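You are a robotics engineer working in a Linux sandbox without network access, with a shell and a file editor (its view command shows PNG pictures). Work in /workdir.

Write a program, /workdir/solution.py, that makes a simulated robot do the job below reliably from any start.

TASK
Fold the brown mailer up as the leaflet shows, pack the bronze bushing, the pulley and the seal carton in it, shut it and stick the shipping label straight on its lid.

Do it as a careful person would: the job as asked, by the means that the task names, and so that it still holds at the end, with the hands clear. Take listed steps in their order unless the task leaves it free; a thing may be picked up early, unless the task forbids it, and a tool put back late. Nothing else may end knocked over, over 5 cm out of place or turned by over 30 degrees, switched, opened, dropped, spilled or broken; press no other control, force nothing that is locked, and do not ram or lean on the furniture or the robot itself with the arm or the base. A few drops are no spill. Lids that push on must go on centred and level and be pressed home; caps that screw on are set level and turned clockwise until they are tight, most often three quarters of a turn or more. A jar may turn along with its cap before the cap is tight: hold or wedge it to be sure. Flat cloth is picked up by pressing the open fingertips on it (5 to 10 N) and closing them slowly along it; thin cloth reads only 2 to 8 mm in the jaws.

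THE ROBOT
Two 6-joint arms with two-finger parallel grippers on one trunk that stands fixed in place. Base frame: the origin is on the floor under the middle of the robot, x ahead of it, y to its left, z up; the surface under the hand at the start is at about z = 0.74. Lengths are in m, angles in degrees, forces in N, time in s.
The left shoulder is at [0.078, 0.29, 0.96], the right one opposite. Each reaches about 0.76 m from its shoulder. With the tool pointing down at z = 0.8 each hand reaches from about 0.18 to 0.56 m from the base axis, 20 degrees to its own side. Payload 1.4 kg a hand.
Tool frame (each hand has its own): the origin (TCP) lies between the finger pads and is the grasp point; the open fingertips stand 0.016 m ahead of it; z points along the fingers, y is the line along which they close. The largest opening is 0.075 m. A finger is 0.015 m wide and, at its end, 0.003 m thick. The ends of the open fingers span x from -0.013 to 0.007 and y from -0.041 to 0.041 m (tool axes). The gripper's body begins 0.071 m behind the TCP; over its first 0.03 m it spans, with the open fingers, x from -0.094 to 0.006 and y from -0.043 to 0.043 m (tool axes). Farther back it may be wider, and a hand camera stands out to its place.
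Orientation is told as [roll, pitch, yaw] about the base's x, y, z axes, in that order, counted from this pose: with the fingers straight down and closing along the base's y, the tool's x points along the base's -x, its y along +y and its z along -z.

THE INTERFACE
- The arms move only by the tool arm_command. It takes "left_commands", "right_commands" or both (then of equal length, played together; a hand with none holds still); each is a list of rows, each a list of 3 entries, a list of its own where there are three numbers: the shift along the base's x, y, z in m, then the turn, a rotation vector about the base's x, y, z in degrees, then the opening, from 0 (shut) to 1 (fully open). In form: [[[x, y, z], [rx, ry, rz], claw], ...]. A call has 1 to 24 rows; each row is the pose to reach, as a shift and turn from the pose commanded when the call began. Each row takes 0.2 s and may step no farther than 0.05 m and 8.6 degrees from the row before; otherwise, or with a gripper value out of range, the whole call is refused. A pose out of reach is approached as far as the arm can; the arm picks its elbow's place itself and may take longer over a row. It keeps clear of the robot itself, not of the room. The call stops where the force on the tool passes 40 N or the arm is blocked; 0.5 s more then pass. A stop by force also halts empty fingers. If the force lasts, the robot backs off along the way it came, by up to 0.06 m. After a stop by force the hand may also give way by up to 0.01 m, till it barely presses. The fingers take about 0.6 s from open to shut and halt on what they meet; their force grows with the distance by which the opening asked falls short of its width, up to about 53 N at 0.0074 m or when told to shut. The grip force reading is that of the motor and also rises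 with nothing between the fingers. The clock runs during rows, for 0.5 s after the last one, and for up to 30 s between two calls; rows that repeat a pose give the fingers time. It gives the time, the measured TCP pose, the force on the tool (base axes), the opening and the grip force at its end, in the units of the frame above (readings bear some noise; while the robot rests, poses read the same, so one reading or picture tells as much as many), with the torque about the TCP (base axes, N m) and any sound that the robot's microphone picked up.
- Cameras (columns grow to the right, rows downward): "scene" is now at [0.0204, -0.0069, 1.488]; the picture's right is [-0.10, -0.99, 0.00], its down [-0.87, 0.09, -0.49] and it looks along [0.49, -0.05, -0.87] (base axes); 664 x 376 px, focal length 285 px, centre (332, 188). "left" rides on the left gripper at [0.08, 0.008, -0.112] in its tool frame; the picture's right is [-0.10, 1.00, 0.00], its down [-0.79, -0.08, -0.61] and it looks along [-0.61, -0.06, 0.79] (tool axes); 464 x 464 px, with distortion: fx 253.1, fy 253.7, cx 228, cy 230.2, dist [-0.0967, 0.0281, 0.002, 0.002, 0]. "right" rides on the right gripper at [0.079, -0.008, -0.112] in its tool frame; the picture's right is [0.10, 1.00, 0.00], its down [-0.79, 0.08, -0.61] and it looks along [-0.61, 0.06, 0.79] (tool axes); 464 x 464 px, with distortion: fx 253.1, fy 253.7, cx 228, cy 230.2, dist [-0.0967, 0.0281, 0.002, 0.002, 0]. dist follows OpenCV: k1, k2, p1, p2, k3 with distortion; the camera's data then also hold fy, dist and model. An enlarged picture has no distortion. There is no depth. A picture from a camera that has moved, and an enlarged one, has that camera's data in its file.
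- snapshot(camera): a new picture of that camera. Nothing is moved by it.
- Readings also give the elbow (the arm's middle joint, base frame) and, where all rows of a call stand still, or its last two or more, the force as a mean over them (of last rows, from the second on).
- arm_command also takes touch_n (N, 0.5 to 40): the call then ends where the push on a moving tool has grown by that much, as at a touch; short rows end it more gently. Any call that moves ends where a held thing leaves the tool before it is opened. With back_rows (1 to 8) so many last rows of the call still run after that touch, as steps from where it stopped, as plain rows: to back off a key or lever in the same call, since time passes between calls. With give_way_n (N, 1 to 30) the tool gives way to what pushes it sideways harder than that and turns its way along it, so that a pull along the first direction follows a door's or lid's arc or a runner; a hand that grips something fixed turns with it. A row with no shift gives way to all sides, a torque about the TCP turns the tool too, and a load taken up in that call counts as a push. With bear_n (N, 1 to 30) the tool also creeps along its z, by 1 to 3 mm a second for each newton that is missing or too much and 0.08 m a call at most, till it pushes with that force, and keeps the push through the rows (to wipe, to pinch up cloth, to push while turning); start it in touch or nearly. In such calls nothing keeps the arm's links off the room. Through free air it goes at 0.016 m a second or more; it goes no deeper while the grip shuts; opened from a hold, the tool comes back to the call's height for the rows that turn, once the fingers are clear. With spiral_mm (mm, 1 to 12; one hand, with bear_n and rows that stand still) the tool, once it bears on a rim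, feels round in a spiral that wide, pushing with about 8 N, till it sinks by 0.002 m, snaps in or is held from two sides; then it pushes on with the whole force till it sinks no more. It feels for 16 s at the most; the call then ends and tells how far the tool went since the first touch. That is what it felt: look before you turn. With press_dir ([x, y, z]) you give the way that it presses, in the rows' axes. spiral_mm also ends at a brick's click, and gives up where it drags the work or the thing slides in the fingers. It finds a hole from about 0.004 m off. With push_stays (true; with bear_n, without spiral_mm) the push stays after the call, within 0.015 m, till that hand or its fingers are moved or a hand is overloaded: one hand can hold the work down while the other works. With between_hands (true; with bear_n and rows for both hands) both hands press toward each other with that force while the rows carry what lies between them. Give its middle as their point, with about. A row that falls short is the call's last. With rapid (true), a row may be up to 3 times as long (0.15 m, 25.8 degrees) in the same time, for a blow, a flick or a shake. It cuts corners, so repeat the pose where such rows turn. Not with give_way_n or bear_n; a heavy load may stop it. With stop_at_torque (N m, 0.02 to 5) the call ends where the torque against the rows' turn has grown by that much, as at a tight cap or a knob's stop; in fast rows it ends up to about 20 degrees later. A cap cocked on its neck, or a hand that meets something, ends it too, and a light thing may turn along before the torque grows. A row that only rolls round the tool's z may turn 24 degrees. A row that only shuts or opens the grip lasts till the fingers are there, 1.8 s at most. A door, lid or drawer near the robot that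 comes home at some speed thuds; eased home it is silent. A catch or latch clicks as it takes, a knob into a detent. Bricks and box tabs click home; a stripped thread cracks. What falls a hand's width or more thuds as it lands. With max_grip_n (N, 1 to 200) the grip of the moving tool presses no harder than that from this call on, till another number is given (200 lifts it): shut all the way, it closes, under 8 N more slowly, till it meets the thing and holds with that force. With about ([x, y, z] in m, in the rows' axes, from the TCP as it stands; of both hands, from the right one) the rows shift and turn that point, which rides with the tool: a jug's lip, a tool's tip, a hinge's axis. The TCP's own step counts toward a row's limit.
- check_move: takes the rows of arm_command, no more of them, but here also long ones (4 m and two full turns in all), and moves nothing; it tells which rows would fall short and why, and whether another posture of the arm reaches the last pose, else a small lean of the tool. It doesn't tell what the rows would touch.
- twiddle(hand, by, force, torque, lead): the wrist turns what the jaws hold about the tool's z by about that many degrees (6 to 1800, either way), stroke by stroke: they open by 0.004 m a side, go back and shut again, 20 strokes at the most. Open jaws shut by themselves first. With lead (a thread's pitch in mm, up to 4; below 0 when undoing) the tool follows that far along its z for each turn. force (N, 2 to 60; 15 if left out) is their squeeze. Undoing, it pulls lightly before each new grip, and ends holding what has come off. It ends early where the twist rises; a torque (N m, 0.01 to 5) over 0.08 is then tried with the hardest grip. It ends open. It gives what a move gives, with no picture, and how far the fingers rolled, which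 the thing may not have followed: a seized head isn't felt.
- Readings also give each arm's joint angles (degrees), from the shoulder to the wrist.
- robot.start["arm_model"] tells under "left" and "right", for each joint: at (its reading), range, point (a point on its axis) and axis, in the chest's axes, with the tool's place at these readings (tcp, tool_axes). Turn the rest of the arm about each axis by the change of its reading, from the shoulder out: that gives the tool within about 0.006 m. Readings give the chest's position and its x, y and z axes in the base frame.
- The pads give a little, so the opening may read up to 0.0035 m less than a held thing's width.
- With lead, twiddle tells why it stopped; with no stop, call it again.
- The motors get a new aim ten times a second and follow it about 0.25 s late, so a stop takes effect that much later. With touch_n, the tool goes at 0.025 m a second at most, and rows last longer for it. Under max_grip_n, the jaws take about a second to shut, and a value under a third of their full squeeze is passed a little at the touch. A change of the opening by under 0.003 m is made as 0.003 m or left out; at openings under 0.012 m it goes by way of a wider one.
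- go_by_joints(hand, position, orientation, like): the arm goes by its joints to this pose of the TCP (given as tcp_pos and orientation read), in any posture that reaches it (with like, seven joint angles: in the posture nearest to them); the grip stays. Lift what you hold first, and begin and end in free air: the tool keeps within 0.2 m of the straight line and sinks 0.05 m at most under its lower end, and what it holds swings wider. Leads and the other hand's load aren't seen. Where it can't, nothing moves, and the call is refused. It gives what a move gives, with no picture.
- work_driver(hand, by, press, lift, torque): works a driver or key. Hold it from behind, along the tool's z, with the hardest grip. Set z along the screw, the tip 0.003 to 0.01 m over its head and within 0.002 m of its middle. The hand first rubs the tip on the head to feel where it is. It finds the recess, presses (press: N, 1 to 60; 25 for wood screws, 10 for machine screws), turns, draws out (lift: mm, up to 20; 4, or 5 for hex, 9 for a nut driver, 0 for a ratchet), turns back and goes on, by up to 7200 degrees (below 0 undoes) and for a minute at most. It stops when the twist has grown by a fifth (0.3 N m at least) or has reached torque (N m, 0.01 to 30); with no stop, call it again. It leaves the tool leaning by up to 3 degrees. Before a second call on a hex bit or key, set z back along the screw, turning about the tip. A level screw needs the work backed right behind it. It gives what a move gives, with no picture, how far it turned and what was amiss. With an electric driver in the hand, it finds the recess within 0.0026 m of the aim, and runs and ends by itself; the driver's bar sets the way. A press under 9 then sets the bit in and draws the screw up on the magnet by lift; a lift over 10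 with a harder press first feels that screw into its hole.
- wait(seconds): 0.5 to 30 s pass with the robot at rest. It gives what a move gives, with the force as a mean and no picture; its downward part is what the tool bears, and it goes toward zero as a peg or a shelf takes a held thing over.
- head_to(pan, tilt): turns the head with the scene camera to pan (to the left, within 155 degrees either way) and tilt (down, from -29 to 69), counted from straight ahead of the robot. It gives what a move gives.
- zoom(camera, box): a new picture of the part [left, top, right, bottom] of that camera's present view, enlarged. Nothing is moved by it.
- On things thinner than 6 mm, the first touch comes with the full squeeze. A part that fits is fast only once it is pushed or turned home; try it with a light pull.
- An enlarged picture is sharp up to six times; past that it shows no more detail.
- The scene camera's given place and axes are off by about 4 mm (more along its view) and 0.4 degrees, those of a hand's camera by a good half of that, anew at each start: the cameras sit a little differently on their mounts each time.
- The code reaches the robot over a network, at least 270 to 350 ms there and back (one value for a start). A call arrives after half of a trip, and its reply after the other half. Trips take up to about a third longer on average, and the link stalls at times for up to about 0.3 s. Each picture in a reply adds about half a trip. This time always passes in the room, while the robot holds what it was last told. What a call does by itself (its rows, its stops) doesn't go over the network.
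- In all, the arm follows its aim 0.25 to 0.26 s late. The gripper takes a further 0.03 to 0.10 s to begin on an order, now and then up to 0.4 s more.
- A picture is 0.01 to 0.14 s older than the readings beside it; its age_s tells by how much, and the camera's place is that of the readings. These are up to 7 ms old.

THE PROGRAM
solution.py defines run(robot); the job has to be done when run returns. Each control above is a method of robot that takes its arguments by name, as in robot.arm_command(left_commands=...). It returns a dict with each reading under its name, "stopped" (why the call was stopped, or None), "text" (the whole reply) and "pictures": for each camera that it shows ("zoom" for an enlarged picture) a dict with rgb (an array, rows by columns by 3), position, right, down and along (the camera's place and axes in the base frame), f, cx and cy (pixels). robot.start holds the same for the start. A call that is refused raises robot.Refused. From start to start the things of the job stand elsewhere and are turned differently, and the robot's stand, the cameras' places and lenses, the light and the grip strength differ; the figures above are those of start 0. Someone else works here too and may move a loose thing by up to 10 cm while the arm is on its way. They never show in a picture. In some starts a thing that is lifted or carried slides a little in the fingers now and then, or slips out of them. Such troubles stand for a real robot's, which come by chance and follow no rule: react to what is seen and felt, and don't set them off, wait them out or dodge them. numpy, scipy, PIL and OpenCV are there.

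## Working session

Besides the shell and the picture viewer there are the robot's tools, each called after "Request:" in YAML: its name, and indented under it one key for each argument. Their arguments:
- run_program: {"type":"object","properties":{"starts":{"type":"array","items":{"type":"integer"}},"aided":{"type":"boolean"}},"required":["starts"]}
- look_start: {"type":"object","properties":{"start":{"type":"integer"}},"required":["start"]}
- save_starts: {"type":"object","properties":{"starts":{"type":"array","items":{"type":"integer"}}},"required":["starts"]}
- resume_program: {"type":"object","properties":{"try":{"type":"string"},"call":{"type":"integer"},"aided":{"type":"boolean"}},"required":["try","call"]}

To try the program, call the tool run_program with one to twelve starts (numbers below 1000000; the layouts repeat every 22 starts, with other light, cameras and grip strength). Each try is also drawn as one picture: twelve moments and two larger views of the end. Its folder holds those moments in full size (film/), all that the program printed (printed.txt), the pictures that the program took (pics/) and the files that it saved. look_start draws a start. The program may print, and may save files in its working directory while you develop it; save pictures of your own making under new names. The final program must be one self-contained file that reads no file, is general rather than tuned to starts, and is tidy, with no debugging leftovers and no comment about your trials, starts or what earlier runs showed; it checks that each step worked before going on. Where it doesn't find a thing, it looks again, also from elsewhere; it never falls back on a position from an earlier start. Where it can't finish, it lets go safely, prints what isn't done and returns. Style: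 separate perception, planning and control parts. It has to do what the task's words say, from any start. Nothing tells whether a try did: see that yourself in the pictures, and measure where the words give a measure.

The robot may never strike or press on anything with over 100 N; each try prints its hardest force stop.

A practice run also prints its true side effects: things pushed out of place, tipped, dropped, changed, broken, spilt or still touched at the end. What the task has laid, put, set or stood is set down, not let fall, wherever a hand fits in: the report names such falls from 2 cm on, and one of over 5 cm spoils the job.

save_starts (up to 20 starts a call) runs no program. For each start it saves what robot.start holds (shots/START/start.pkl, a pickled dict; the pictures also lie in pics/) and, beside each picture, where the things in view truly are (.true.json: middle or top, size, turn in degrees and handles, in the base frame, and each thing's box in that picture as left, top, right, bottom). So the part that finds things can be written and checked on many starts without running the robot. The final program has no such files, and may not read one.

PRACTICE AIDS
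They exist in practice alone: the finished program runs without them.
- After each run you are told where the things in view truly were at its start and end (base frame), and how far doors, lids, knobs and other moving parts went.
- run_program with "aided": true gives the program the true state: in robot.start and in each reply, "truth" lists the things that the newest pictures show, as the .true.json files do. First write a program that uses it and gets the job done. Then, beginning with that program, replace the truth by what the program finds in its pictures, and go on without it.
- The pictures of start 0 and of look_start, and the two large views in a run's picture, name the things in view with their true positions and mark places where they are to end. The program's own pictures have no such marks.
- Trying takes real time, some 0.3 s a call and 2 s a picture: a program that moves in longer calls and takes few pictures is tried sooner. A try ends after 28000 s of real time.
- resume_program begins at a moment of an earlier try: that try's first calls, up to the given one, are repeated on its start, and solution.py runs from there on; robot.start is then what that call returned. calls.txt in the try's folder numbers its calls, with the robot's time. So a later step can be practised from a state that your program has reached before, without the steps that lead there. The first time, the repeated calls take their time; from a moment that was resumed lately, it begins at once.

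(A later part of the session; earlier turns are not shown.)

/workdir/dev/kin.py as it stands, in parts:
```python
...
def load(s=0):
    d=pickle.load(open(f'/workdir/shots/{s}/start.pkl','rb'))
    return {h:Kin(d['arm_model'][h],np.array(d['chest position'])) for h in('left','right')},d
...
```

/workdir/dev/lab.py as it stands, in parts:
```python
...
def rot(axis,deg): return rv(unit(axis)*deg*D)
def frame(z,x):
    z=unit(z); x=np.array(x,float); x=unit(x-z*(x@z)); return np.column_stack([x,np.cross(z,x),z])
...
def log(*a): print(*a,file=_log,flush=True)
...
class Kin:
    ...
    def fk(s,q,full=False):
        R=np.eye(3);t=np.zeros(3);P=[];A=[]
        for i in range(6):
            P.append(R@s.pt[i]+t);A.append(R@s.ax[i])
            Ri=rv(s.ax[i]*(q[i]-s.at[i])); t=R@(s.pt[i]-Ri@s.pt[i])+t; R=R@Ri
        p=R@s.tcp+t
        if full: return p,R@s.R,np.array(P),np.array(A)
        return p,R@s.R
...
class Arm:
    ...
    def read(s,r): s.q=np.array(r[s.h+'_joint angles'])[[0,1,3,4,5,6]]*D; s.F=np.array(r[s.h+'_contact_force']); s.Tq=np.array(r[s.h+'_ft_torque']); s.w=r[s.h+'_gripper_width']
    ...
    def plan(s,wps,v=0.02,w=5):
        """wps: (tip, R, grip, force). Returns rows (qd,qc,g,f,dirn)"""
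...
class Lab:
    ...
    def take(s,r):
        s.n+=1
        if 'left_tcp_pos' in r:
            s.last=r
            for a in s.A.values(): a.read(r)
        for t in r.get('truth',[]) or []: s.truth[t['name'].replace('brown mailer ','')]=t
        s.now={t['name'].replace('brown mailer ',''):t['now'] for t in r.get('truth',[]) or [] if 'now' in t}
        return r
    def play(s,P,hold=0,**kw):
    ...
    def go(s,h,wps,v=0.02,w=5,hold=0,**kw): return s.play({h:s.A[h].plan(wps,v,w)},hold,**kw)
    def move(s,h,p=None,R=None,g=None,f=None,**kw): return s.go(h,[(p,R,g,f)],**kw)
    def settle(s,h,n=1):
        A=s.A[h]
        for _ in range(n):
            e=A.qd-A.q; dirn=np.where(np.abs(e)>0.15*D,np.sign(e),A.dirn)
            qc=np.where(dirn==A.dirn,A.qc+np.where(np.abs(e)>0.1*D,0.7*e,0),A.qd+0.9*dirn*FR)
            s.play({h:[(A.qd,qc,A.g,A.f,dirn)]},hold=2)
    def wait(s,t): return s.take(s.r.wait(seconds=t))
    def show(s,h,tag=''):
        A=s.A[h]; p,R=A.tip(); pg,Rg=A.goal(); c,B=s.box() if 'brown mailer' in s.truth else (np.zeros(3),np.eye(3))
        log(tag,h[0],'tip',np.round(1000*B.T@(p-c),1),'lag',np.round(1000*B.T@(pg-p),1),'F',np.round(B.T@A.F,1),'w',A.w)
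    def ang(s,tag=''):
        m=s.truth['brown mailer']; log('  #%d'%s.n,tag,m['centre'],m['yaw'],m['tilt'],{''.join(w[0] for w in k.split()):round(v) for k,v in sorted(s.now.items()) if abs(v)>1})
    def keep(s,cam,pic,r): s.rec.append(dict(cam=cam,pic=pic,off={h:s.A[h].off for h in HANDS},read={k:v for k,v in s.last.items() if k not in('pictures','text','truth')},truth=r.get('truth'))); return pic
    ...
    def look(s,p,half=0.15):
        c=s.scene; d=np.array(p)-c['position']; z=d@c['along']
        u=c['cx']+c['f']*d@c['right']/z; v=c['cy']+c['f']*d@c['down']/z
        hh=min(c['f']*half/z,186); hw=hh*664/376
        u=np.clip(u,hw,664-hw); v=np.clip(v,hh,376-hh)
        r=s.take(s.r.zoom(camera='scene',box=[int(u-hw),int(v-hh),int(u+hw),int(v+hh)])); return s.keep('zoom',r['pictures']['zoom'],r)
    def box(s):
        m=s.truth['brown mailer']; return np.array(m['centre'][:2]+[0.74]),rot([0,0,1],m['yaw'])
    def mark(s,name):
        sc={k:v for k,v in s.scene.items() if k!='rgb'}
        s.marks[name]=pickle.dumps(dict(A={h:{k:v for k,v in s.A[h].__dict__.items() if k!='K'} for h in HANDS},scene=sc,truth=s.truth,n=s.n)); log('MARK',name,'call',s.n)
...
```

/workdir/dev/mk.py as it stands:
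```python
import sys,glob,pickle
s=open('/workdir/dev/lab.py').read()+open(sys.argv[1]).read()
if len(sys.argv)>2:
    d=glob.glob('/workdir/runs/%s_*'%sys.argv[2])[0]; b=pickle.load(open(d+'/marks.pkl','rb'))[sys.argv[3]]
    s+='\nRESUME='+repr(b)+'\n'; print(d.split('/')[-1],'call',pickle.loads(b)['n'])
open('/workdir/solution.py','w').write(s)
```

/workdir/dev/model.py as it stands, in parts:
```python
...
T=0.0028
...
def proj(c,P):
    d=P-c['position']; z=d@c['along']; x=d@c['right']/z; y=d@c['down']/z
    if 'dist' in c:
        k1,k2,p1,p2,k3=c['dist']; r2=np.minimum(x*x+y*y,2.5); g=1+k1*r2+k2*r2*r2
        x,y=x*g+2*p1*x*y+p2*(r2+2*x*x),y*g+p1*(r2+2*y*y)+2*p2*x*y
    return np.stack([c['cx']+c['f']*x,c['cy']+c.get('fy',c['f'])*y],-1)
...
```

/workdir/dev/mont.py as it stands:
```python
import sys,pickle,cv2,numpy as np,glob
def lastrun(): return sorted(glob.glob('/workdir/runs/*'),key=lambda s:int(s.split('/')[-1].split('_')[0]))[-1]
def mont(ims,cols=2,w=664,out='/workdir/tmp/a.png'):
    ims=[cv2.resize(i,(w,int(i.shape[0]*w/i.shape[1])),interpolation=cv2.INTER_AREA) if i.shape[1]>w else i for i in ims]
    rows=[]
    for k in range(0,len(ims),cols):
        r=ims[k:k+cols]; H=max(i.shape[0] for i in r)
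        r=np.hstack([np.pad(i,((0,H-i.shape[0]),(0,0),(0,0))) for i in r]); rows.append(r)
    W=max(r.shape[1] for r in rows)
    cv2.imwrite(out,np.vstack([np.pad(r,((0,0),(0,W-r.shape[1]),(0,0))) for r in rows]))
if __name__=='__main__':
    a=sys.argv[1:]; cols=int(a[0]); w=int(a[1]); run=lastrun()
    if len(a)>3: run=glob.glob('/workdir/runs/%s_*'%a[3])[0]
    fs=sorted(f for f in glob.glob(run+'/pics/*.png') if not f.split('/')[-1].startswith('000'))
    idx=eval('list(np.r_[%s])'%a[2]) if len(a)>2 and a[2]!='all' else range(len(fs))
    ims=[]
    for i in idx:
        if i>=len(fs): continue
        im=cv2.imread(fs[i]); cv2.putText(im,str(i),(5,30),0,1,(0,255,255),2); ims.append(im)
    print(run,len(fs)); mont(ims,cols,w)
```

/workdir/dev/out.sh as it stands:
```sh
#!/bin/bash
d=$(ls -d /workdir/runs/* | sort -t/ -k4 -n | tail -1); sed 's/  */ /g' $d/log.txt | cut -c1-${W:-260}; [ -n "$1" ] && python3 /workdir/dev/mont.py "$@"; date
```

View /workdir/tmp/a.png

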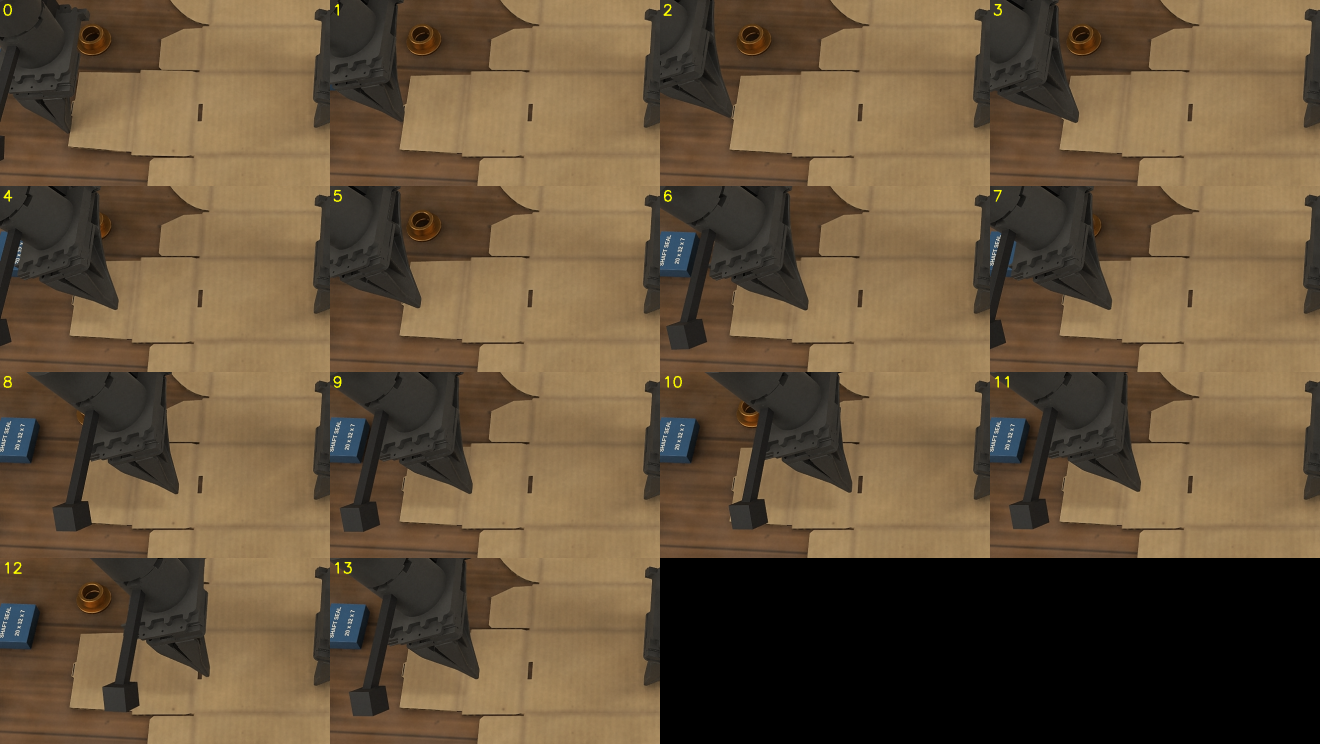

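```bash
cd /workdir && python3 - <<'E'
s=open('dev/lab.py').read()
s=s.replace("    def box(s):","""    def hz(s,h,pt,half=40):
        c=np.array([0.08,0.008*(1 if h=='left' else -1),-0.112]); m=1 if h=='left' else -1
        d=np.array(pt)-c; z=d@[-0.61,-0.06*m,0.79]; u=228+253*d@[-0.1*m,1,0]/z; v=230+253*d@[-0.79,-0.08*m,-0.61]/z
        r=s.take(s.r.zoom(camera=h,box=[int(u-half),int(v-half),int(u+half),int(v+half)])); return s.keep('hz'+h,r['pictures']['zoom'],r)
    def box(s):""")
open('dev/lab.py','w').write(s)
E
cat > dev/e4.py <<'E'
def exp(L):
    c,B=L.box(); W=lambda x,y,z:c+B@[x/1e3,y/1e3,z/1e3]; V=lambda *v:B@np.array(v,float)
    Rl=lambda a:frame(V(np.sin(a*D),0,-np.cos(a*D)),V(0,-1,0))
    for a in (40,15):
        R=Rl(a); o=-R[:,1]*0.0375; o[2]+=0.003*np.sin(a*D); log('== a',a,np.round(B.T@o*1000,1)); hz=lambda:L.hz('left',[0,0.0375,0.016],30)
        L.move('left',W(-236,-25,40)+o,R,1)
        L.move('left',W(-236,-25,8)+o,hold=2); L.settle('left'); L.move('left',W(-236,-25,-1)+o,v=0.004,hold=2); L.show('left'); hz()
        L.move('left',W(-226,-25,-1)+o,f=V(5,0,-1),v=0.003,hold=2); L.show('left'); hz(); L.ang()
        for x,z,f in((-226,5,5),(-226,12,5),(-224,25,5),(-219,40,4)):
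            L.move('left',W(x,-25,z)+o,f=V(f,0,0),v=0.004,hold=1); L.show('left',z); hz(); L.ang()
        L.move('left',W(-250,-25,20)+o,hold=1); L.ang()
E
python3 dev/mk.py dev/e4.py 010 a
```

```text
010_start8 call 2
```

Request:
resume_program:
  try: "010_start8"
  call: 2
  aided: true

```text
start 8: the program ran to its end; ended at 46 s after 32 calls; force stops 0; side effects: mp box is still touched; picture: runs/012_start8/film.png
truly, at the start (base frame, m): brown mailer middle [0.4, 0.042, 0.741], turned -87.0 degrees; bronze bushing middle [0.482, 0.263, 0.749], turned 91.0 degrees; brown mailer inside top [0.404, 0.042, 0.743], turned -87.0 degrees; pulley middle [0.33, 0.369, 0.748], turned -67.0 degrees; seal carton middle [0.436, 0.342, 0.748], turned 1.0 degrees; shipping label middle [0.414, -0.281, 0.815], turned -88.0 degrees; brown mailer left inner wall middle [0.388, 0.235, 0.741], turned to -0.0 degrees (shut 90.0, open 0.0); brown mailer left wall top middle [0.39, 0.201, 0.741], turned to -0.0 degrees (shut 90.0, open 0.0); brown mailer left front ear middle [0.312, 0.149, 0.741], turned to -0.0 degrees (shut 90.0, open 0.0); brown mailer left outer wall middle [0.392, 0.166, 0.741], turned to -0.0 degrees (shut 90.0, open 0.0); brown mailer right front ear middle [0.325, -0.076, 0.741], turned to -0.0 degrees (shut 90.0, open 0.0); brown mailer front wall middle [0.317, 0.037, 0.741], turned to 0.0 degrees (shut 90.0, open 0.0); brown mailer right outer wall middle [0.407, -0.083, 0.741], turned to -0.0 degrees (shut 90.0, open 0.0); brown mailer left back ear middle [0.475, 0.159, 0.741], turned to 0.0 degrees (shut 90.0, open 0.0); brown mailer right wall top middle [0.409, -0.118, 0.741], turned to -0.0 degrees (shut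 90.0, open 0.0); brown mailer right inner wall middle [0.411, -0.152, 0.741], turned to -0.0 degrees (shut 90.0, open 0.0)
truly, at the end (base frame, m): brown mailer middle [0.4, 0.041, 0.741], turned -87.0 degrees; bronze bushing middle [0.482, 0.263, 0.749], turned 91.0 degrees; brown mailer inside top [0.404, 0.041, 0.743], turned -87.0 degrees; pulley middle [0.33, 0.369, 0.748], turned -67.0 degrees; seal carton middle [0.436, 0.342, 0.748], turned 1.0 degrees; shipping label middle [0.414, -0.281, 0.815], turned -88.0 degrees; brown mailer left inner wall middle [0.388, 0.235, 0.742], turned to 0.5 degrees (shut 90.0, open 0.0); brown mailer left wall top middle [0.39, 0.201, 0.742], turned to 0.3 degrees (shut 90.0, open 0.0); brown mailer right outer wall middle [0.407, -0.084, 0.742], turned to 0.0 degrees (shut 90.0, open 0.0); brown mailer front wall middle [0.317, 0.036, 0.742], turned to 0.0 degrees (shut 90.0, open 0.0); brown mailer right front ear middle [0.325, -0.076, 0.742], turned to 0.0 degrees (shut 90.0, open 0.0); brown mailer left outer wall middle [0.392, 0.166, 0.742], turned to 0.0 degrees (shut 90.0, open 0.0); brown mailer back wall middle [0.483, 0.046, 0.741], turned to -0.0 degrees (shut 90.0, open 0.0); brown mailer right wall top middle [0.409, -0.118, 0.742], turned to -0.0 degrees (shut 90.0, open 0.0); brown mailer right back ear middle [0.488, -0.066, 0.742], turned to 0.0 degrees (shut 90.0, open 0.0); brown mailer left front ear middle [0.312, 0.149, 0.742], turned to 0.0 degrees (shut 90.0, open 0.0)
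truly, parts that move: brown mailer left inner wall turns from 90 (shut) to 0 (open) degrees: -0 at the start, -0 to 3.7 on the way, 0.5 at the end; brown mailer left wall top turns from 90 (shut) to 0 (open) degrees: -0 at the start, -0 to 4.1 on the way, 0.3 at the end; brown mailer left front ear turns from 90 (shut) to 0 (open) degrees: -0 at the start, -0 to -0 on the way, 0 at the end; brown mailer left outer wall turns from 90 (shut) to 0 (open) degrees: -0 at the start, -0 to 6.1 on the way, 0 at the end; brown mailer right front ear turns from 90 (shut) to 0 (open) degrees: -0 at the start, -0 to -0 on the way, 0 at the end; brown mailer front wall turns from 90 (shut) to 0 (open) degrees: 0 at the start, 0 to 0 on the way, 0 at the end; brown mailer right outer wall turns from 90 (shut) to 0 (open) degrees: -0 at the start, -0 to -0 on the way, 0 at the end; brown mailer left back ear turns from 90 (shut) to 0 (open) degrees: 0 at the start, 0 to 0 on the way, -0 at the end
```

```bash
cd /workdir && dev/out.sh 6 230 0:16
```

```text
== a 40 [28.7 0. 26. ]
 l tip [-208.2 -28.9 27.3] lag [ 0.9 3.9 -2.3] F [ 0.5 -1.5 2.7] w 0.075
 l tip [-187.3 -30.2 30. ] lag [-9.9 5.2 -5. ] F [-2.6 1.2 -0.4] w 0.075
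 #9 [0.4, 0.042, 0.741] -87.0 0 {}
5 l tip [-182.7 -29.8 36.5] lag [-14.6 4.8 -5.4] F [-2.7 1.7 -2.2] w 0.075
 #11 [0.4, 0.042, 0.741] -87.0 0 {}
12 l tip [-181.3 -30.3 44. ] lag [-16. 5.3 -6. ] F [-0.5 -0.6 -2.2] w 0.075
 #13 [0.4, 0.042, 0.741] -87.0 0 {}
25 l tip [-180.8 -28. 57. ] lag [-14.5 3. -6. ] F [-0.4 -0.7 -1.9] w 0.075
 #15 [0.4, 0.042, 0.741] -87.0 0 {}
40 l tip [-176.9 -27.8 71.3] lag [-13.3 2.8 -5.3] F [ 0.2 -0.8 -2.1] w 0.075
 #17 [0.4, 0.042, 0.741] -87.0 0 {}
 #18 [0.4, 0.042, 0.741] -87.0 0 {}
== a 15 [36.2 0. 10.5]
 l tip [-199.4 -27.3 11.1] lag [-0.4 2.3 -1.6] F [-1. 0.8 5.6] w 0.075
 l tip [-197.8 -27.7 10.1] lag [ 8. 2.6 -0.6] F [-6.9 0.9 7.5] w 0.075
 #25 [0.4, 0.042, 0.741] -87.0 0 {}
5 l tip [-181.9 -26.8 13.3] lag [-8.8 1.8 2.2] F [-2.9 0.8 -2.6] w 0.075
 #27 [0.4, 0.041, 0.741] -87.0 0 {}
12 l tip [-181.8 -26. 22.6] lag [-9. 1.1 -0.1] F [-1.9 1. -1.1] w 0.075
 #29 [0.4, 0.041, 0.741] -87.0 0 {'liw': 1, 'low': 3, 'lwt': 2}
25 l tip [-180.1 -26.1 34.4] lag [-8.7 1.1 1.1] F [-2. -0.1 -2.5] w 0.075
 #31 [0.4, 0.041, 0.741] -87.0 0 {'liw': 4, 'low': 6, 'lwt': 4}
40 l tip [-170.6 -22.9 52.4] lag [-13.2 -2.1 -1.9] F [-1.1 0.8 -1.6] w 0.075
 #33 [0.4, 0.041, 0.741] -87.0 0 {}
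 #34 [0.4, 0.041, 0.741] -87.0 0 {}
/workdir/runs/012_start8 12
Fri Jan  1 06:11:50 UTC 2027
```

View /workdir/tmp/a.png

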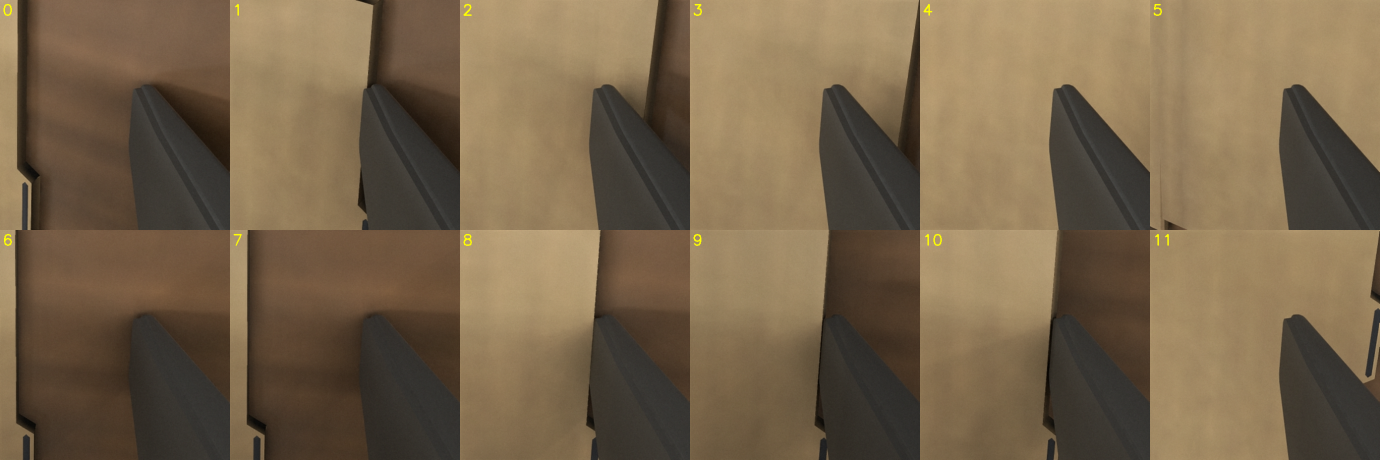

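```bash
cd /workdir && cat > dev/gview.py <<'E'
import sys;sys.path.insert(0,'/workdir/dev')
from model import *; from kin import *
K,_=load(0); rec=pickle.load(open('/workdir/runs/006_start8/rec.pkl','rb')); off=np.array([0.17,-0.3,0.73,-0.77,1.03,-2.03])
out=[]
for i,ax,val,rng in((5,0,None,(-120,100)),(0,1,-0.0,(-80,80)),(1,1,0,(-80,80))):
    r=rec[i]; q=np.array(r['read']['right_joint angles'])[[0,1,3,4,5,6]]+off; p,R=K['right'].fk(np.radians(q))
    v=R.T@(r['pic']['position']-p); print(v)
    S=2.6; zs=np.arange(30,-200,-1/S); us=np.arange(rng[0],rng[1],1/S); Z,U=np.meshgrid(zs,us)
    P=np.zeros(Z.shape+(3,)); P[...,2]=Z; P[...,ax]=U
    if ax==0: P[...,1]=np.sign(v[1])*np.interp(-Z,[-16,55,85,90],[40,55,43,0])
    else: P[...,0]=np.interp(-Z,[-16,55,85,90],[-5,-50,-80,-44])
    uv=proj(r['pic'],P/1e3@R.T+p).astype(np.float32); im=cv2.remap(r['pic']['rgb'][:,:,::-1].copy(),uv[...,0],uv[...,1],cv2.INTER_CUBIC); im=cv2.convertScaleAbs(im,alpha=1.5)
    for z in range(20,-200,-20):
        c=int((30-z)*S); cv2.line(im,(c,0),(c,2000),(0,255,0),1); cv2.putText(im,str(z),(c+2,12),0,.4,(0,0,255),1)
    for u in range(rng[0],rng[1],20):
        c=int((u-rng[0])*S); cv2.line(im,(0,c),(2000,c),(0,255,0),1); cv2.putText(im,str(u),(2,c-2),0,.4,(0,0,255),1)
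    out.append(im)
b=np.vstack(out[1:]); a=np.pad(out[0],((0,b.shape[0]-out[0].shape[0]),(0,0),(0,0)))
cv2.imwrite('/workdir/tmp/a.png',np.hstack([a,b]))
E
python3 dev/gview.py
```

```text
[-0.0044911   0.45643902 -0.03101191]
[-0.45598681 -0.0510878  -0.02017359]
[-0.45360332 -0.04973872 -0.02468419]
```

View /workdir/tmp/a.png

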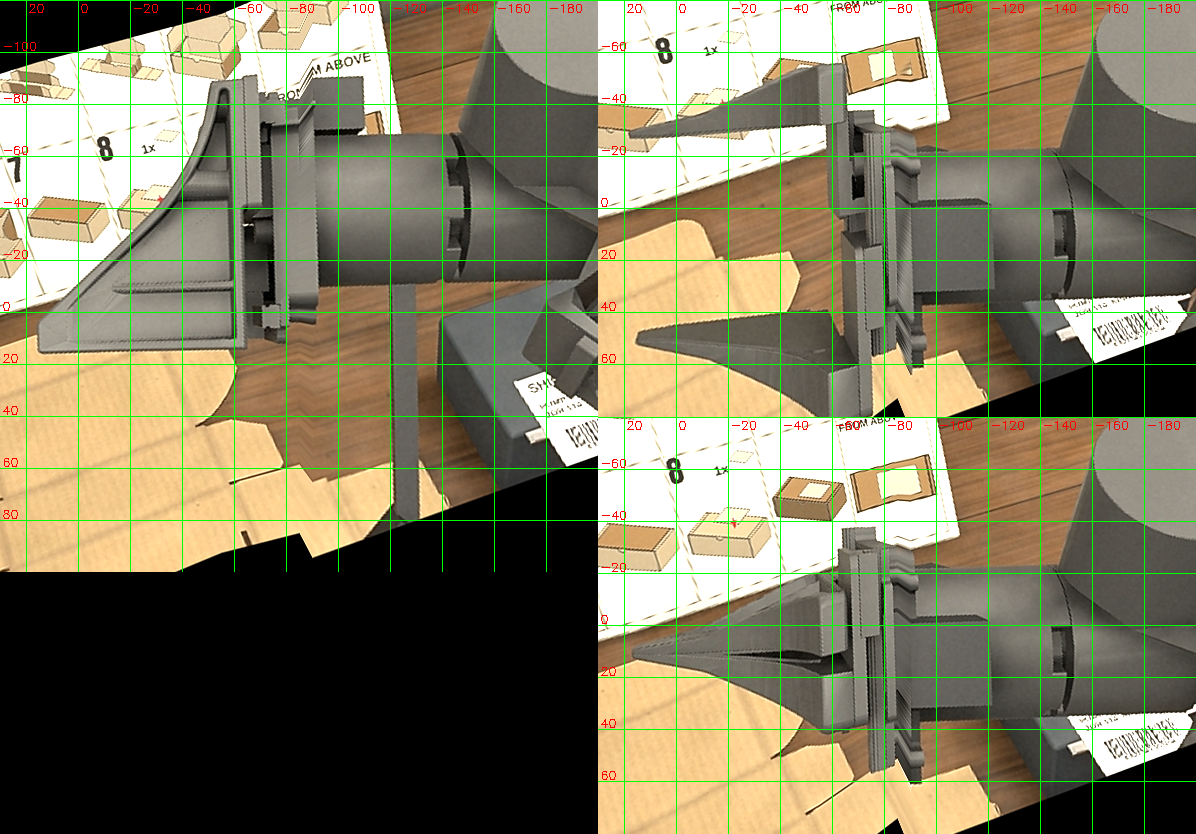

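```bash
cd /workdir
cat > dev/e4.py <<'E'
def exp(L):
    L.A['left'].off=np.array([1.43,-2.34,3.33,-4.03,0.98,-1.51])*D; L.A['right'].off=np.array([0.17,-0.3,0.73,-0.77,1.03,-2.03])*D
    c,B=L.box(); W=lambda x,y,z:c+B@[x/1e3,y/1e3,z/1e3]; V=lambda *v:B@np.array(v,float)
    Rr=lambda a:frame(V(0,np.sin(a*D),-np.cos(a*D)),V(1,0,0))
    a=12; R=Rr(a); o=R[:,1]*0.0375*np.sign(R[:,1]@V(0,1,0)); o[2]+=0.003*np.sin(a*D)
    L.play({'left':L.A['left'].plan([(W(-75,0,60),frame(V(0.45,0,-1),V(0,-1,0)),0,None),(W(-75,0,12),None,0,None)]),'right':L.A['right'].plan([(W(60,-122,60)+o,R,1,None)])},hold=2)
    L.go('left',[(W(-75,0,-1),None,0,None),(W(-75,0,1),None,0,[0,0,-20])],v=0.005,hold=2); L.show('left'); L.mark('a')
    h='right'; hz=lambda:L.hz(h,[0,-0.0375*np.sign(R[:,1]@V(0,1,0)),0.016],45)
    L.move(h,W(60,-122,8)+o,hold=2); L.settle(h); L.move(h,W(60,-122,0)+o,v=0.004,hold=2); L.show(h); hz()
    L.move(h,W(60,-115,0)+o,f=V(0,9,-1),v=0.003,hold=2); L.show(h); hz(); L.ang()
    for t,f in((10,9),(20,8),(35,6),(50,5)):
        L.move(h,W(60,-51.7-63*np.cos(t*D),63*np.sin(t*D))+o,f=V(0,f*np.cos(t*D),-f*np.sin(t*D)),v=0.004,hold=1); L.show(h,t); hz(); L.ang()
    L.mark('b')
    L.move(h,W(60,-125,50)+o,hold=1); hz(); L.ang('free')
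    L.move(h,W(60,-125,8)+o,hold=1); L.move(h,W(60,-100,12)+o,hold=1); L.move(h,W(60,-90,25)+o,hold=1); L.ang()
    for y,z in((-70,35),(-53,40),(-40,42),(-28,38),(-18,30)):
        L.move(h,W(60,y,z)+o,v=0.006,hold=2); L.show(h,y); L.look(W(0,-40,30),0.1); L.ang()
        L.move(h,W(60,y-45,z-5)+o,v=0.01,hold=2); L.ang('free')
    L.wait(10); L.ang(); L.mark('c')
E
python3 dev/mk.py dev/e4.py
```

```text
(no output)
```

Request:
run_program:
  starts: [8]
  aided: true

```text
start 8: the program ran to its end; ended at 70 s after 37 calls; force stops 0; side effects: mp box is still touched; picture: runs/013_start8/film.png
truly, at the start (base frame, m): brown mailer middle [0.4, 0.042, 0.741], turned -87.0 degrees; bronze bushing middle [0.482, 0.263, 0.749], turned 91.0 degrees; brown mailer inside top [0.404, 0.042, 0.743], turned -87.0 degrees; pulley middle [0.33, 0.369, 0.748], turned -67.0 degrees; seal carton middle [0.436, 0.342, 0.748], turned 1.0 degrees; shipping label middle [0.414, -0.281, 0.815], turned -88.0 degrees; brown mailer left inner wall middle [0.388, 0.235, 0.741], turned to -0.0 degrees (shut 90.0, open 0.0); brown mailer left wall top middle [0.39, 0.201, 0.741], turned to -0.0 degrees (shut 90.0, open 0.0); brown mailer left front ear middle [0.312, 0.149, 0.741], turned to -0.0 degrees (shut 90.0, open 0.0); brown mailer left outer wall middle [0.392, 0.166, 0.741], turned to -0.0 degrees (shut 90.0, open 0.0); brown mailer right front ear middle [0.325, -0.076, 0.741], turned to -0.0 degrees (shut 90.0, open 0.0); brown mailer front wall middle [0.317, 0.037, 0.741], turned to 0.0 degrees (shut 90.0, open 0.0); brown mailer right outer wall middle [0.407, -0.083, 0.741], turned to -0.0 degrees (shut 90.0, open 0.0); brown mailer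 left back ear middle [0.475, 0.159, 0.741], turned to 0.0 degrees (shut 90.0, open 0.0); brown mailer right wall top middle [0.409, -0.118, 0.741], turned to -0.0 degrees (shut 90.0, open 0.0); brown mailer right inner wall middle [0.411, -0.152, 0.741], turned to -0.0 degrees (shut 90.0, open 0.0)
truly, at the end (base frame, m): brown mailer middle [0.41, 0.041, 0.741], turned -81.0 degrees; bronze bushing middle [0.482, 0.263, 0.749], turned 91.0 degrees; brown mailer inside top [0.414, 0.042, 0.743], turned -81.0 degrees; pulley middle [0.33, 0.369, 0.748], turned -67.0 degrees; seal carton middle [0.436, 0.342, 0.748], turned 1.0 degrees; shipping label middle [0.414, -0.281, 0.815], turned -88.0 degrees; brown mailer left outer wall middle [0.391, 0.165, 0.742], turned to 0.0 degrees (shut 90.0, open 0.0); brown mailer left wall top middle [0.386, 0.199, 0.742], turned to -0.0 degrees (shut 90.0, open 0.0); brown mailer right front ear middle [0.346, -0.082, 0.742], turned to 0.0 degrees (shut 90.0, open 0.0); brown mailer front wall middle [0.328, 0.029, 0.742], turned to 0.3 degrees (shut 90.0, open 0.0); brown mailer left back ear middle [0.474, 0.165, 0.742], turned to 0.0 degrees (shut 90.0, open 0.0); brown mailer left front ear middle [0.312, 0.14, 0.742], turned to 0.0 degrees (shut 90.0, open 0.0); brown mailer right outer wall middle [0.429, -0.082, 0.741], turned to -0.0 degrees (shut 90.0, open 0.0); brown mailer left inner wall middle [0.381, 0.233, 0.742], turned to -0.0 degrees (shut 90.0, open 0.0); brown mailer right wall top middle [0.434, -0.117, 0.741], turned to 0.0 degrees (shut 90.0, open 0.0); brown mailer back wall middle [0.492, 0.054, 0.741], turned to 0.0 degrees (shut 90.0, open 0.0)
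truly, parts that move: brown mailer left inner wall turns from 90 (shut) to 0 (open) degrees: -0 at the start, -0 to -0 on the way, -0 at the end; brown mailer left wall top turns from 90 (shut) to 0 (open) degrees: -0 at the start, -0 to -0 on the way, -0 at the end; brown mailer left front ear turns from 90 (shut) to 0 (open) degrees: -0 at the start, -0 to -0 on the way, 0 at the end; brown mailer left outer wall turns from 90 (shut) to 0 (open) degrees: -0 at the start, -0 to -0 on the way, 0 at the end; brown mailer right front ear turns from 90 (shut) to 0 (open) degrees: -0 at the start, -0 to -0 on the way, 0 at the end; brown mailer front wall turns from 90 (shut) to 0 (open) degrees: 0 at the start, 0 to 1.7 on the way, 0.3 at the end; brown mailer right outer wall turns from 90 (shut) to 0 (open) degrees: -0 at the start, -0 to -0 on the way, -0 at the end; brown mailer left back ear turns from 90 (shut) to 0 (open) degrees: 0 at the start, 0 to 0 on the way, 0 at the end
```

```bash
cd /workdir && dev/out.sh 4 300 0:12
```

```text
 l tip [-80.9 -3.2 3.5] lag [ 4.9 3.2 -2.5] F [-1.1 -2.2 22.4] w 0.0
MARK a call 2
 r tip [ 58. -86.5 10.3] lag [ 1. 1.3 -1.9] F [ 1.8 -1.6 4.8] w 0.075
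 r tip [ 59.9 -75.1 12.5] lag [ -6.5 -15.2 -4.1] F [ 3.4 -8.2 2.9] w 0.075
 #8 [0.408, 0.042, 0.741] -82.0 0 {}
10 r tip [ 60.3 -74.9 15.4] lag [ -8.5 -16. 4. ] F [ 0.7 -4.6 -3.8] w 0.075
 #10 [0.409, 0.042, 0.741] -82.0 0 {'fw': 2}
20 r tip [ 45.4 -51.7 39. ] lag [ 5. -38.3 -9. ] F [-0.9 -0.4 -1.2] w 0.075
 #12 [0.41, 0.042, 0.741] -81.0 0 {}
35 r tip [ 49.7 -58.1 43. ] lag [ 1.4 -24.3 1.5] F [-0.7 -0.2 -1.7] w 0.075
 #14 [0.41, 0.042, 0.741] -81.0 0 {}
50 r tip [ 51.7 -59.6 50.9] lag [ 0.6 -11.8 5.7] F [ 0.5 -0.3 -1. ] w 0.075
 #16 [0.41, 0.042, 0.741] -81.0 0 {}
MARK b call 16
 #18 free [0.41, 0.042, 0.741] -81.0 0 {}
 #21 [0.41, 0.042, 0.741] -81.0 0 {}
-70 r tip [ 54.4 -48.5 43.5] lag [ 0.2 -0.8 -0. ] F [ 2.2 -3.5 -0.1] w 0.075
 #23 [0.41, 0.042, 0.741] -81.0 0 {}
 #24 free [0.41, 0.042, 0.741] -81.0 0 {}
-53 r tip [ 55. -32.8 49.1] lag [ 1.4 0.4 -0.7] F [ 0.8 -3.4 0.1] w 0.075
 #26 [0.41, 0.042, 0.741] -81.0 0 {}
 #27 free [0.41, 0.042, 0.741] -81.0 0 {}
-40 r tip [ 58. -19. 51.] lag [-0.3 -0.4 -0.6] F [ 2.9 -3.5 -0.2] w 0.075
 #29 [0.41, 0.042, 0.741] -81.0 0 {}
 #30 free [0.41, 0.042, 0.741] -81.0 0 {}
-28 r tip [57.2 -5.8 49. ] lag [ 1.8 -1.7 -2.6] F [ 2. -3.9 0.9] w 0.075
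 #32 [0.41, 0.042, 0.741] -81.0 0 {}
 #33 free [0.41, 0.042, 0.741] -81.0 0 {}
-18 r tip [58.6 2.3 39.5] lag [ 0.5 0.3 -1.1] F [ 2.4 -4.2 0.5] w 0.075
 #35 [0.41, 0.041, 0.741] -81.0 0 {}
 #36 free [0.41, 0.041, 0.741] -81.0 0 {}
 #37 [0.41, 0.041, 0.741] -81.0 0 {}
MARK c call 37
/workdir/runs/013_start8 12
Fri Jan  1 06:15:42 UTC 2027
```

View /workdir/tmp/a.png

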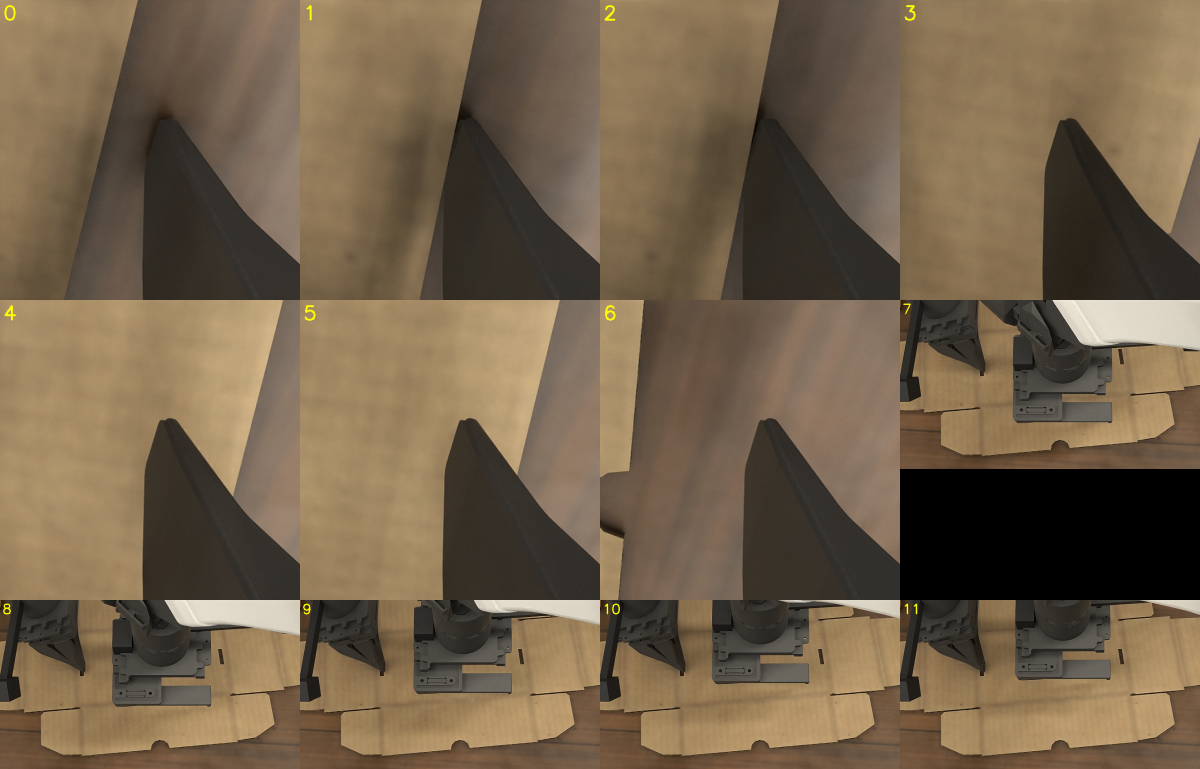

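```bash
cd /workdir && cat > dev/e4.py <<'E'
def exp(L):
    L.A['left'].off=np.array([1.43,-2.34,3.33,-4.03,0.98,-1.51])*D; L.A['right'].off=np.array([0.17,-0.3,0.73,-0.77,1.03,-2.03])*D
    c,B=L.box(); W=lambda x,y,z:c+B@[x/1e3,y/1e3,z/1e3]; V=lambda *v:B@np.array(v,float)
    Rr=lambda a:frame(V(0,np.sin(a*D),-np.cos(a*D)),V(1,0,0))
    a=10; R=Rr(a); o=R[:,1]*0.0375*np.sign(R[:,1]@V(0,1,0)); o[2]+=0.003*np.sin(a*D); X=30
    L.play({'left':L.A['left'].plan([(W(X-20,40,60),frame(V(0.9,0,-1),V(0,-1,0))@rot([0,0,1],45),0,None),(W(X-10,40,12),None,0,None)]),'right':L.A['right'].plan([(W(X,-122,60)+o,R,1,None)])},hold=2)
    L.go('left',[(W(X-10,40,-1),None,0,None),(W(X-10,40,1),None,0,[0,0,-22])],v=0.005,hold=2); L.show('left'); L.mark('a')
    h='right'; hz=lambda:L.hz(h,[0,-0.0375*np.sign(R[:,1]@V(0,1,0)),0.016],45)
    L.move(h,W(X,-120,8)+o,hold=2); L.settle(h); L.move(h,W(X,-120,-1)+o,v=0.004,hold=2); L.show(h); hz()
    L.move(h,W(X,-115,-1)+o,f=V(0,10,-4),v=0.003,hold=2); L.show(h); hz(); L.ang(); L.mark('s')
    for t,f in((5,10),(10,9),(20,8),(35,8),(50,7)):
        L.move(h,W(X,-51.7-63*np.cos(t*D),63*np.sin(t*D))+o,f=V(0,f*np.cos(t*D),-f*np.sin(t*D)),v=0.004,hold=1); L.show(h,t); hz(); L.ang()
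    L.mark('b')
    L.move(h,W(X,-125,50)+o,hold=1); L.look(W(0,-40,30),0.1); L.ang('free')
E
python3 dev/mk.py dev/e4.py
```

```text
(no output)
```

Request:
run_program:
  starts: [8]
  aided: true

```text
start 8: the program ran to its end; ended at 18 s after 10 calls; force stops 0; side effects: mp box is still touched; mp box front is still touched; picture: runs/014_start8/film.png
truly, at the start (base frame, m): brown mailer middle [0.4, 0.042, 0.741], turned -87.0 degrees; bronze bushing middle [0.482, 0.263, 0.749], turned 91.0 degrees; brown mailer inside top [0.404, 0.042, 0.743], turned -87.0 degrees; pulley middle [0.33, 0.369, 0.748], turned -67.0 degrees; seal carton middle [0.436, 0.342, 0.748], turned 1.0 degrees; shipping label middle [0.414, -0.281, 0.815], turned -88.0 degrees; brown mailer left inner wall middle [0.388, 0.235, 0.741], turned to -0.0 degrees (shut 90.0, open 0.0); brown mailer left wall top middle [0.39, 0.201, 0.741], turned to -0.0 degrees (shut 90.0, open 0.0); brown mailer left front ear middle [0.312, 0.149, 0.741], turned to -0.0 degrees (shut 90.0, open 0.0); brown mailer left outer wall middle [0.392, 0.166, 0.741], turned to -0.0 degrees (shut 90.0, open 0.0); brown mailer right front ear middle [0.325, -0.076, 0.741], turned to -0.0 degrees (shut 90.0, open 0.0); brown mailer front wall middle [0.317, 0.037, 0.741], turned to 0.0 degrees (shut 90.0, open 0.0); brown mailer right outer wall middle [0.407, -0.083, 0.741], turned to -0.0 degrees (shut 90.0, open 0.0); brown mailer left back ear middle [0.475, 0.159, 0.741], turned to 0.0 degrees (shut 90.0, open 0.0); brown mailer right wall top middle [0.409, -0.118, 0.741], turned to -0.0 degrees (shut 90.0, open 0.0); brown mailer right inner wall middle [0.411, -0.152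, 0.741], turned to -0.0 degrees (shut 90.0, open 0.0)
truly, at the end (base frame, m): brown mailer middle [0.403, 0.036, 0.741], turned -86.0 degrees; bronze bushing middle [0.482, 0.263, 0.749], turned 91.0 degrees; brown mailer inside top [0.407, 0.036, 0.743], turned -86.0 degrees; pulley middle [0.33, 0.369, 0.748], turned -67.0 degrees; seal carton middle [0.436, 0.342, 0.748], turned 1.0 degrees; brown mailer front wall middle [0.32, 0.031, 0.741], turned to -0.0 degrees (shut 90.0, open 0.0); brown mailer back wall middle [0.486, 0.041, 0.741], turned to 0.0 degrees (shut 90.0, open 0.0); brown mailer right front ear middle [0.328, -0.082, 0.742], turned to 0.0 degrees (shut 90.0, open 0.0); brown mailer left back ear middle [0.477, 0.153, 0.742], turned to 0.0 degrees (shut 90.0, open 0.0); brown mailer right back ear middle [0.491, -0.072, 0.742], turned to 0.0 degrees (shut 90.0, open 0.0); brown mailer left outer wall middle [0.395, 0.16, 0.742], turned to 0.0 degrees (shut 90.0, open 0.0); brown mailer lid middle [0.567, 0.046, 0.741], turned to -0.0 degrees (shut 90.0, open 0.0); brown mailer right outer wall middle [0.41, -0.089, 0.742], turned to 0.0 degrees (shut 90.0, open 0.0); brown mailer left front ear middle [0.315, 0.143, 0.742], turned to 0.0 degrees (shut 90.0, open 0.0); brown mailer right wall top middle [0.413, -0.124, 0.742], turned to -0.0 degrees (shut 90.0, open 0.0); brown mailer left wall top middle [0.393, 0.195, 0.742], turned to 0.0 degrees (shut 90.0, open 0.0)
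truly, parts that move: brown mailer left inner wall turns from 90 (shut) to 0 (open) degrees: -0 at the start, -0 to -0 on the way, -0 at the end; brown mailer left wall top turns from 90 (shut) to 0 (open) degrees: -0 at the start, -0 to -0 on the way, 0 at the end; brown mailer left front ear turns from 90 (shut) to 0 (open) degrees: -0 at the start, -0 to -0 on the way, 0 at the end; brown mailer left outer wall turns from 90 (shut) to 0 (open) degrees: -0 at the start, -0 to -0 on the way, 0 at the end; brown mailer right front ear turns from 90 (shut) to 0 (open) degrees: -0 at the start, -0 to -0 on the way, 0 at the end; brown mailer front wall turns from 90 (shut) to 0 (open) degrees: 0 at the start, 0 to 0 on the way, -0 at the end; brown mailer right outer wall turns from 90 (shut) to 0 (open) degrees: -0 at the start, -0 to -0 on the way, 0 at the end; brown mailer left back ear turns from 90 (shut) to 0 (open) degrees: 0 at the start, 0 to 0 on the way, 0 at the end
```

```bash
cd /workdir && dev/out.sh 4 300 0:12
```

```text
 l tip [ 9.3 31.5 5.1] lag [ 5.2 5.5 -4.1] F [-1.4 -1.2 25.3] w 0.0
MARK a call 2
 r tip [ 24.1 -86.4 8.8] lag [-0.2 0.6 -2.7] F [ 0.1 -0.5 4.6] w 0.075
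 r tip [ 24.1 -74.2 9.9] lag [-0.2 -6.6 -3.9] F [ 2.6 -11. 6.1] w 0.075
 #8 [0.403, 0.036, 0.741] -87.0 0 {}
MARK s call 8
 EXTRA {'right hand out of reach, approached as far as the arm can': 'row 1 (row 1: the arm would meet the other arm; short by 0.012 m and 1.0 degrees)'}
Traceback (most recent call last):
 File "solution.py", line 137, in run
 try: exp(L)
 ~~~^^^
 File "solution.py", line 152, in exp
 L.move(h,W(X,-51.7-63*np.cos(t*D),63*np.sin(t*D))+o,f=V(0,f*np.cos(t*D),-f*np.sin(t*D)),v=0.004,hold=1); L.show(h,t); hz(); L.ang()
 ~~~~~~^^^^^^^^^^^^^^^^^^^^^^^^^^^^^^^^^^^^^^^^^^^^^^^^^^^^^^^^^^^^^^^^^^^^^^^^^^^^^^^^^^^^^^^^^^^^^^^^^
 File "solution.py", line 96, in move
 def move(s,h,p=None,R=None,g=None,f=None,**kw): return s.go(h,[(p,R,g,f)],**kw)
 ~~~~^^^^^^^^^^^^^^^^^^^^
 File "solution.py", line 95, in go
 def go(s,h,wps,v=0.02,w=5,hold=0,**kw): return s.play({h:s.A[h].plan(wps,v,w)},hold,**kw)
 ~~~~~~^^^^^^^^^^^^^^^^^^^^^^^^^^^^^^^^^^^^
 File "solution.py", line 93, in play
 raise RuntimeError('stopped')
RuntimeError: stopped

/workdir/runs/014_start8 3
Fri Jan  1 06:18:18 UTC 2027
```

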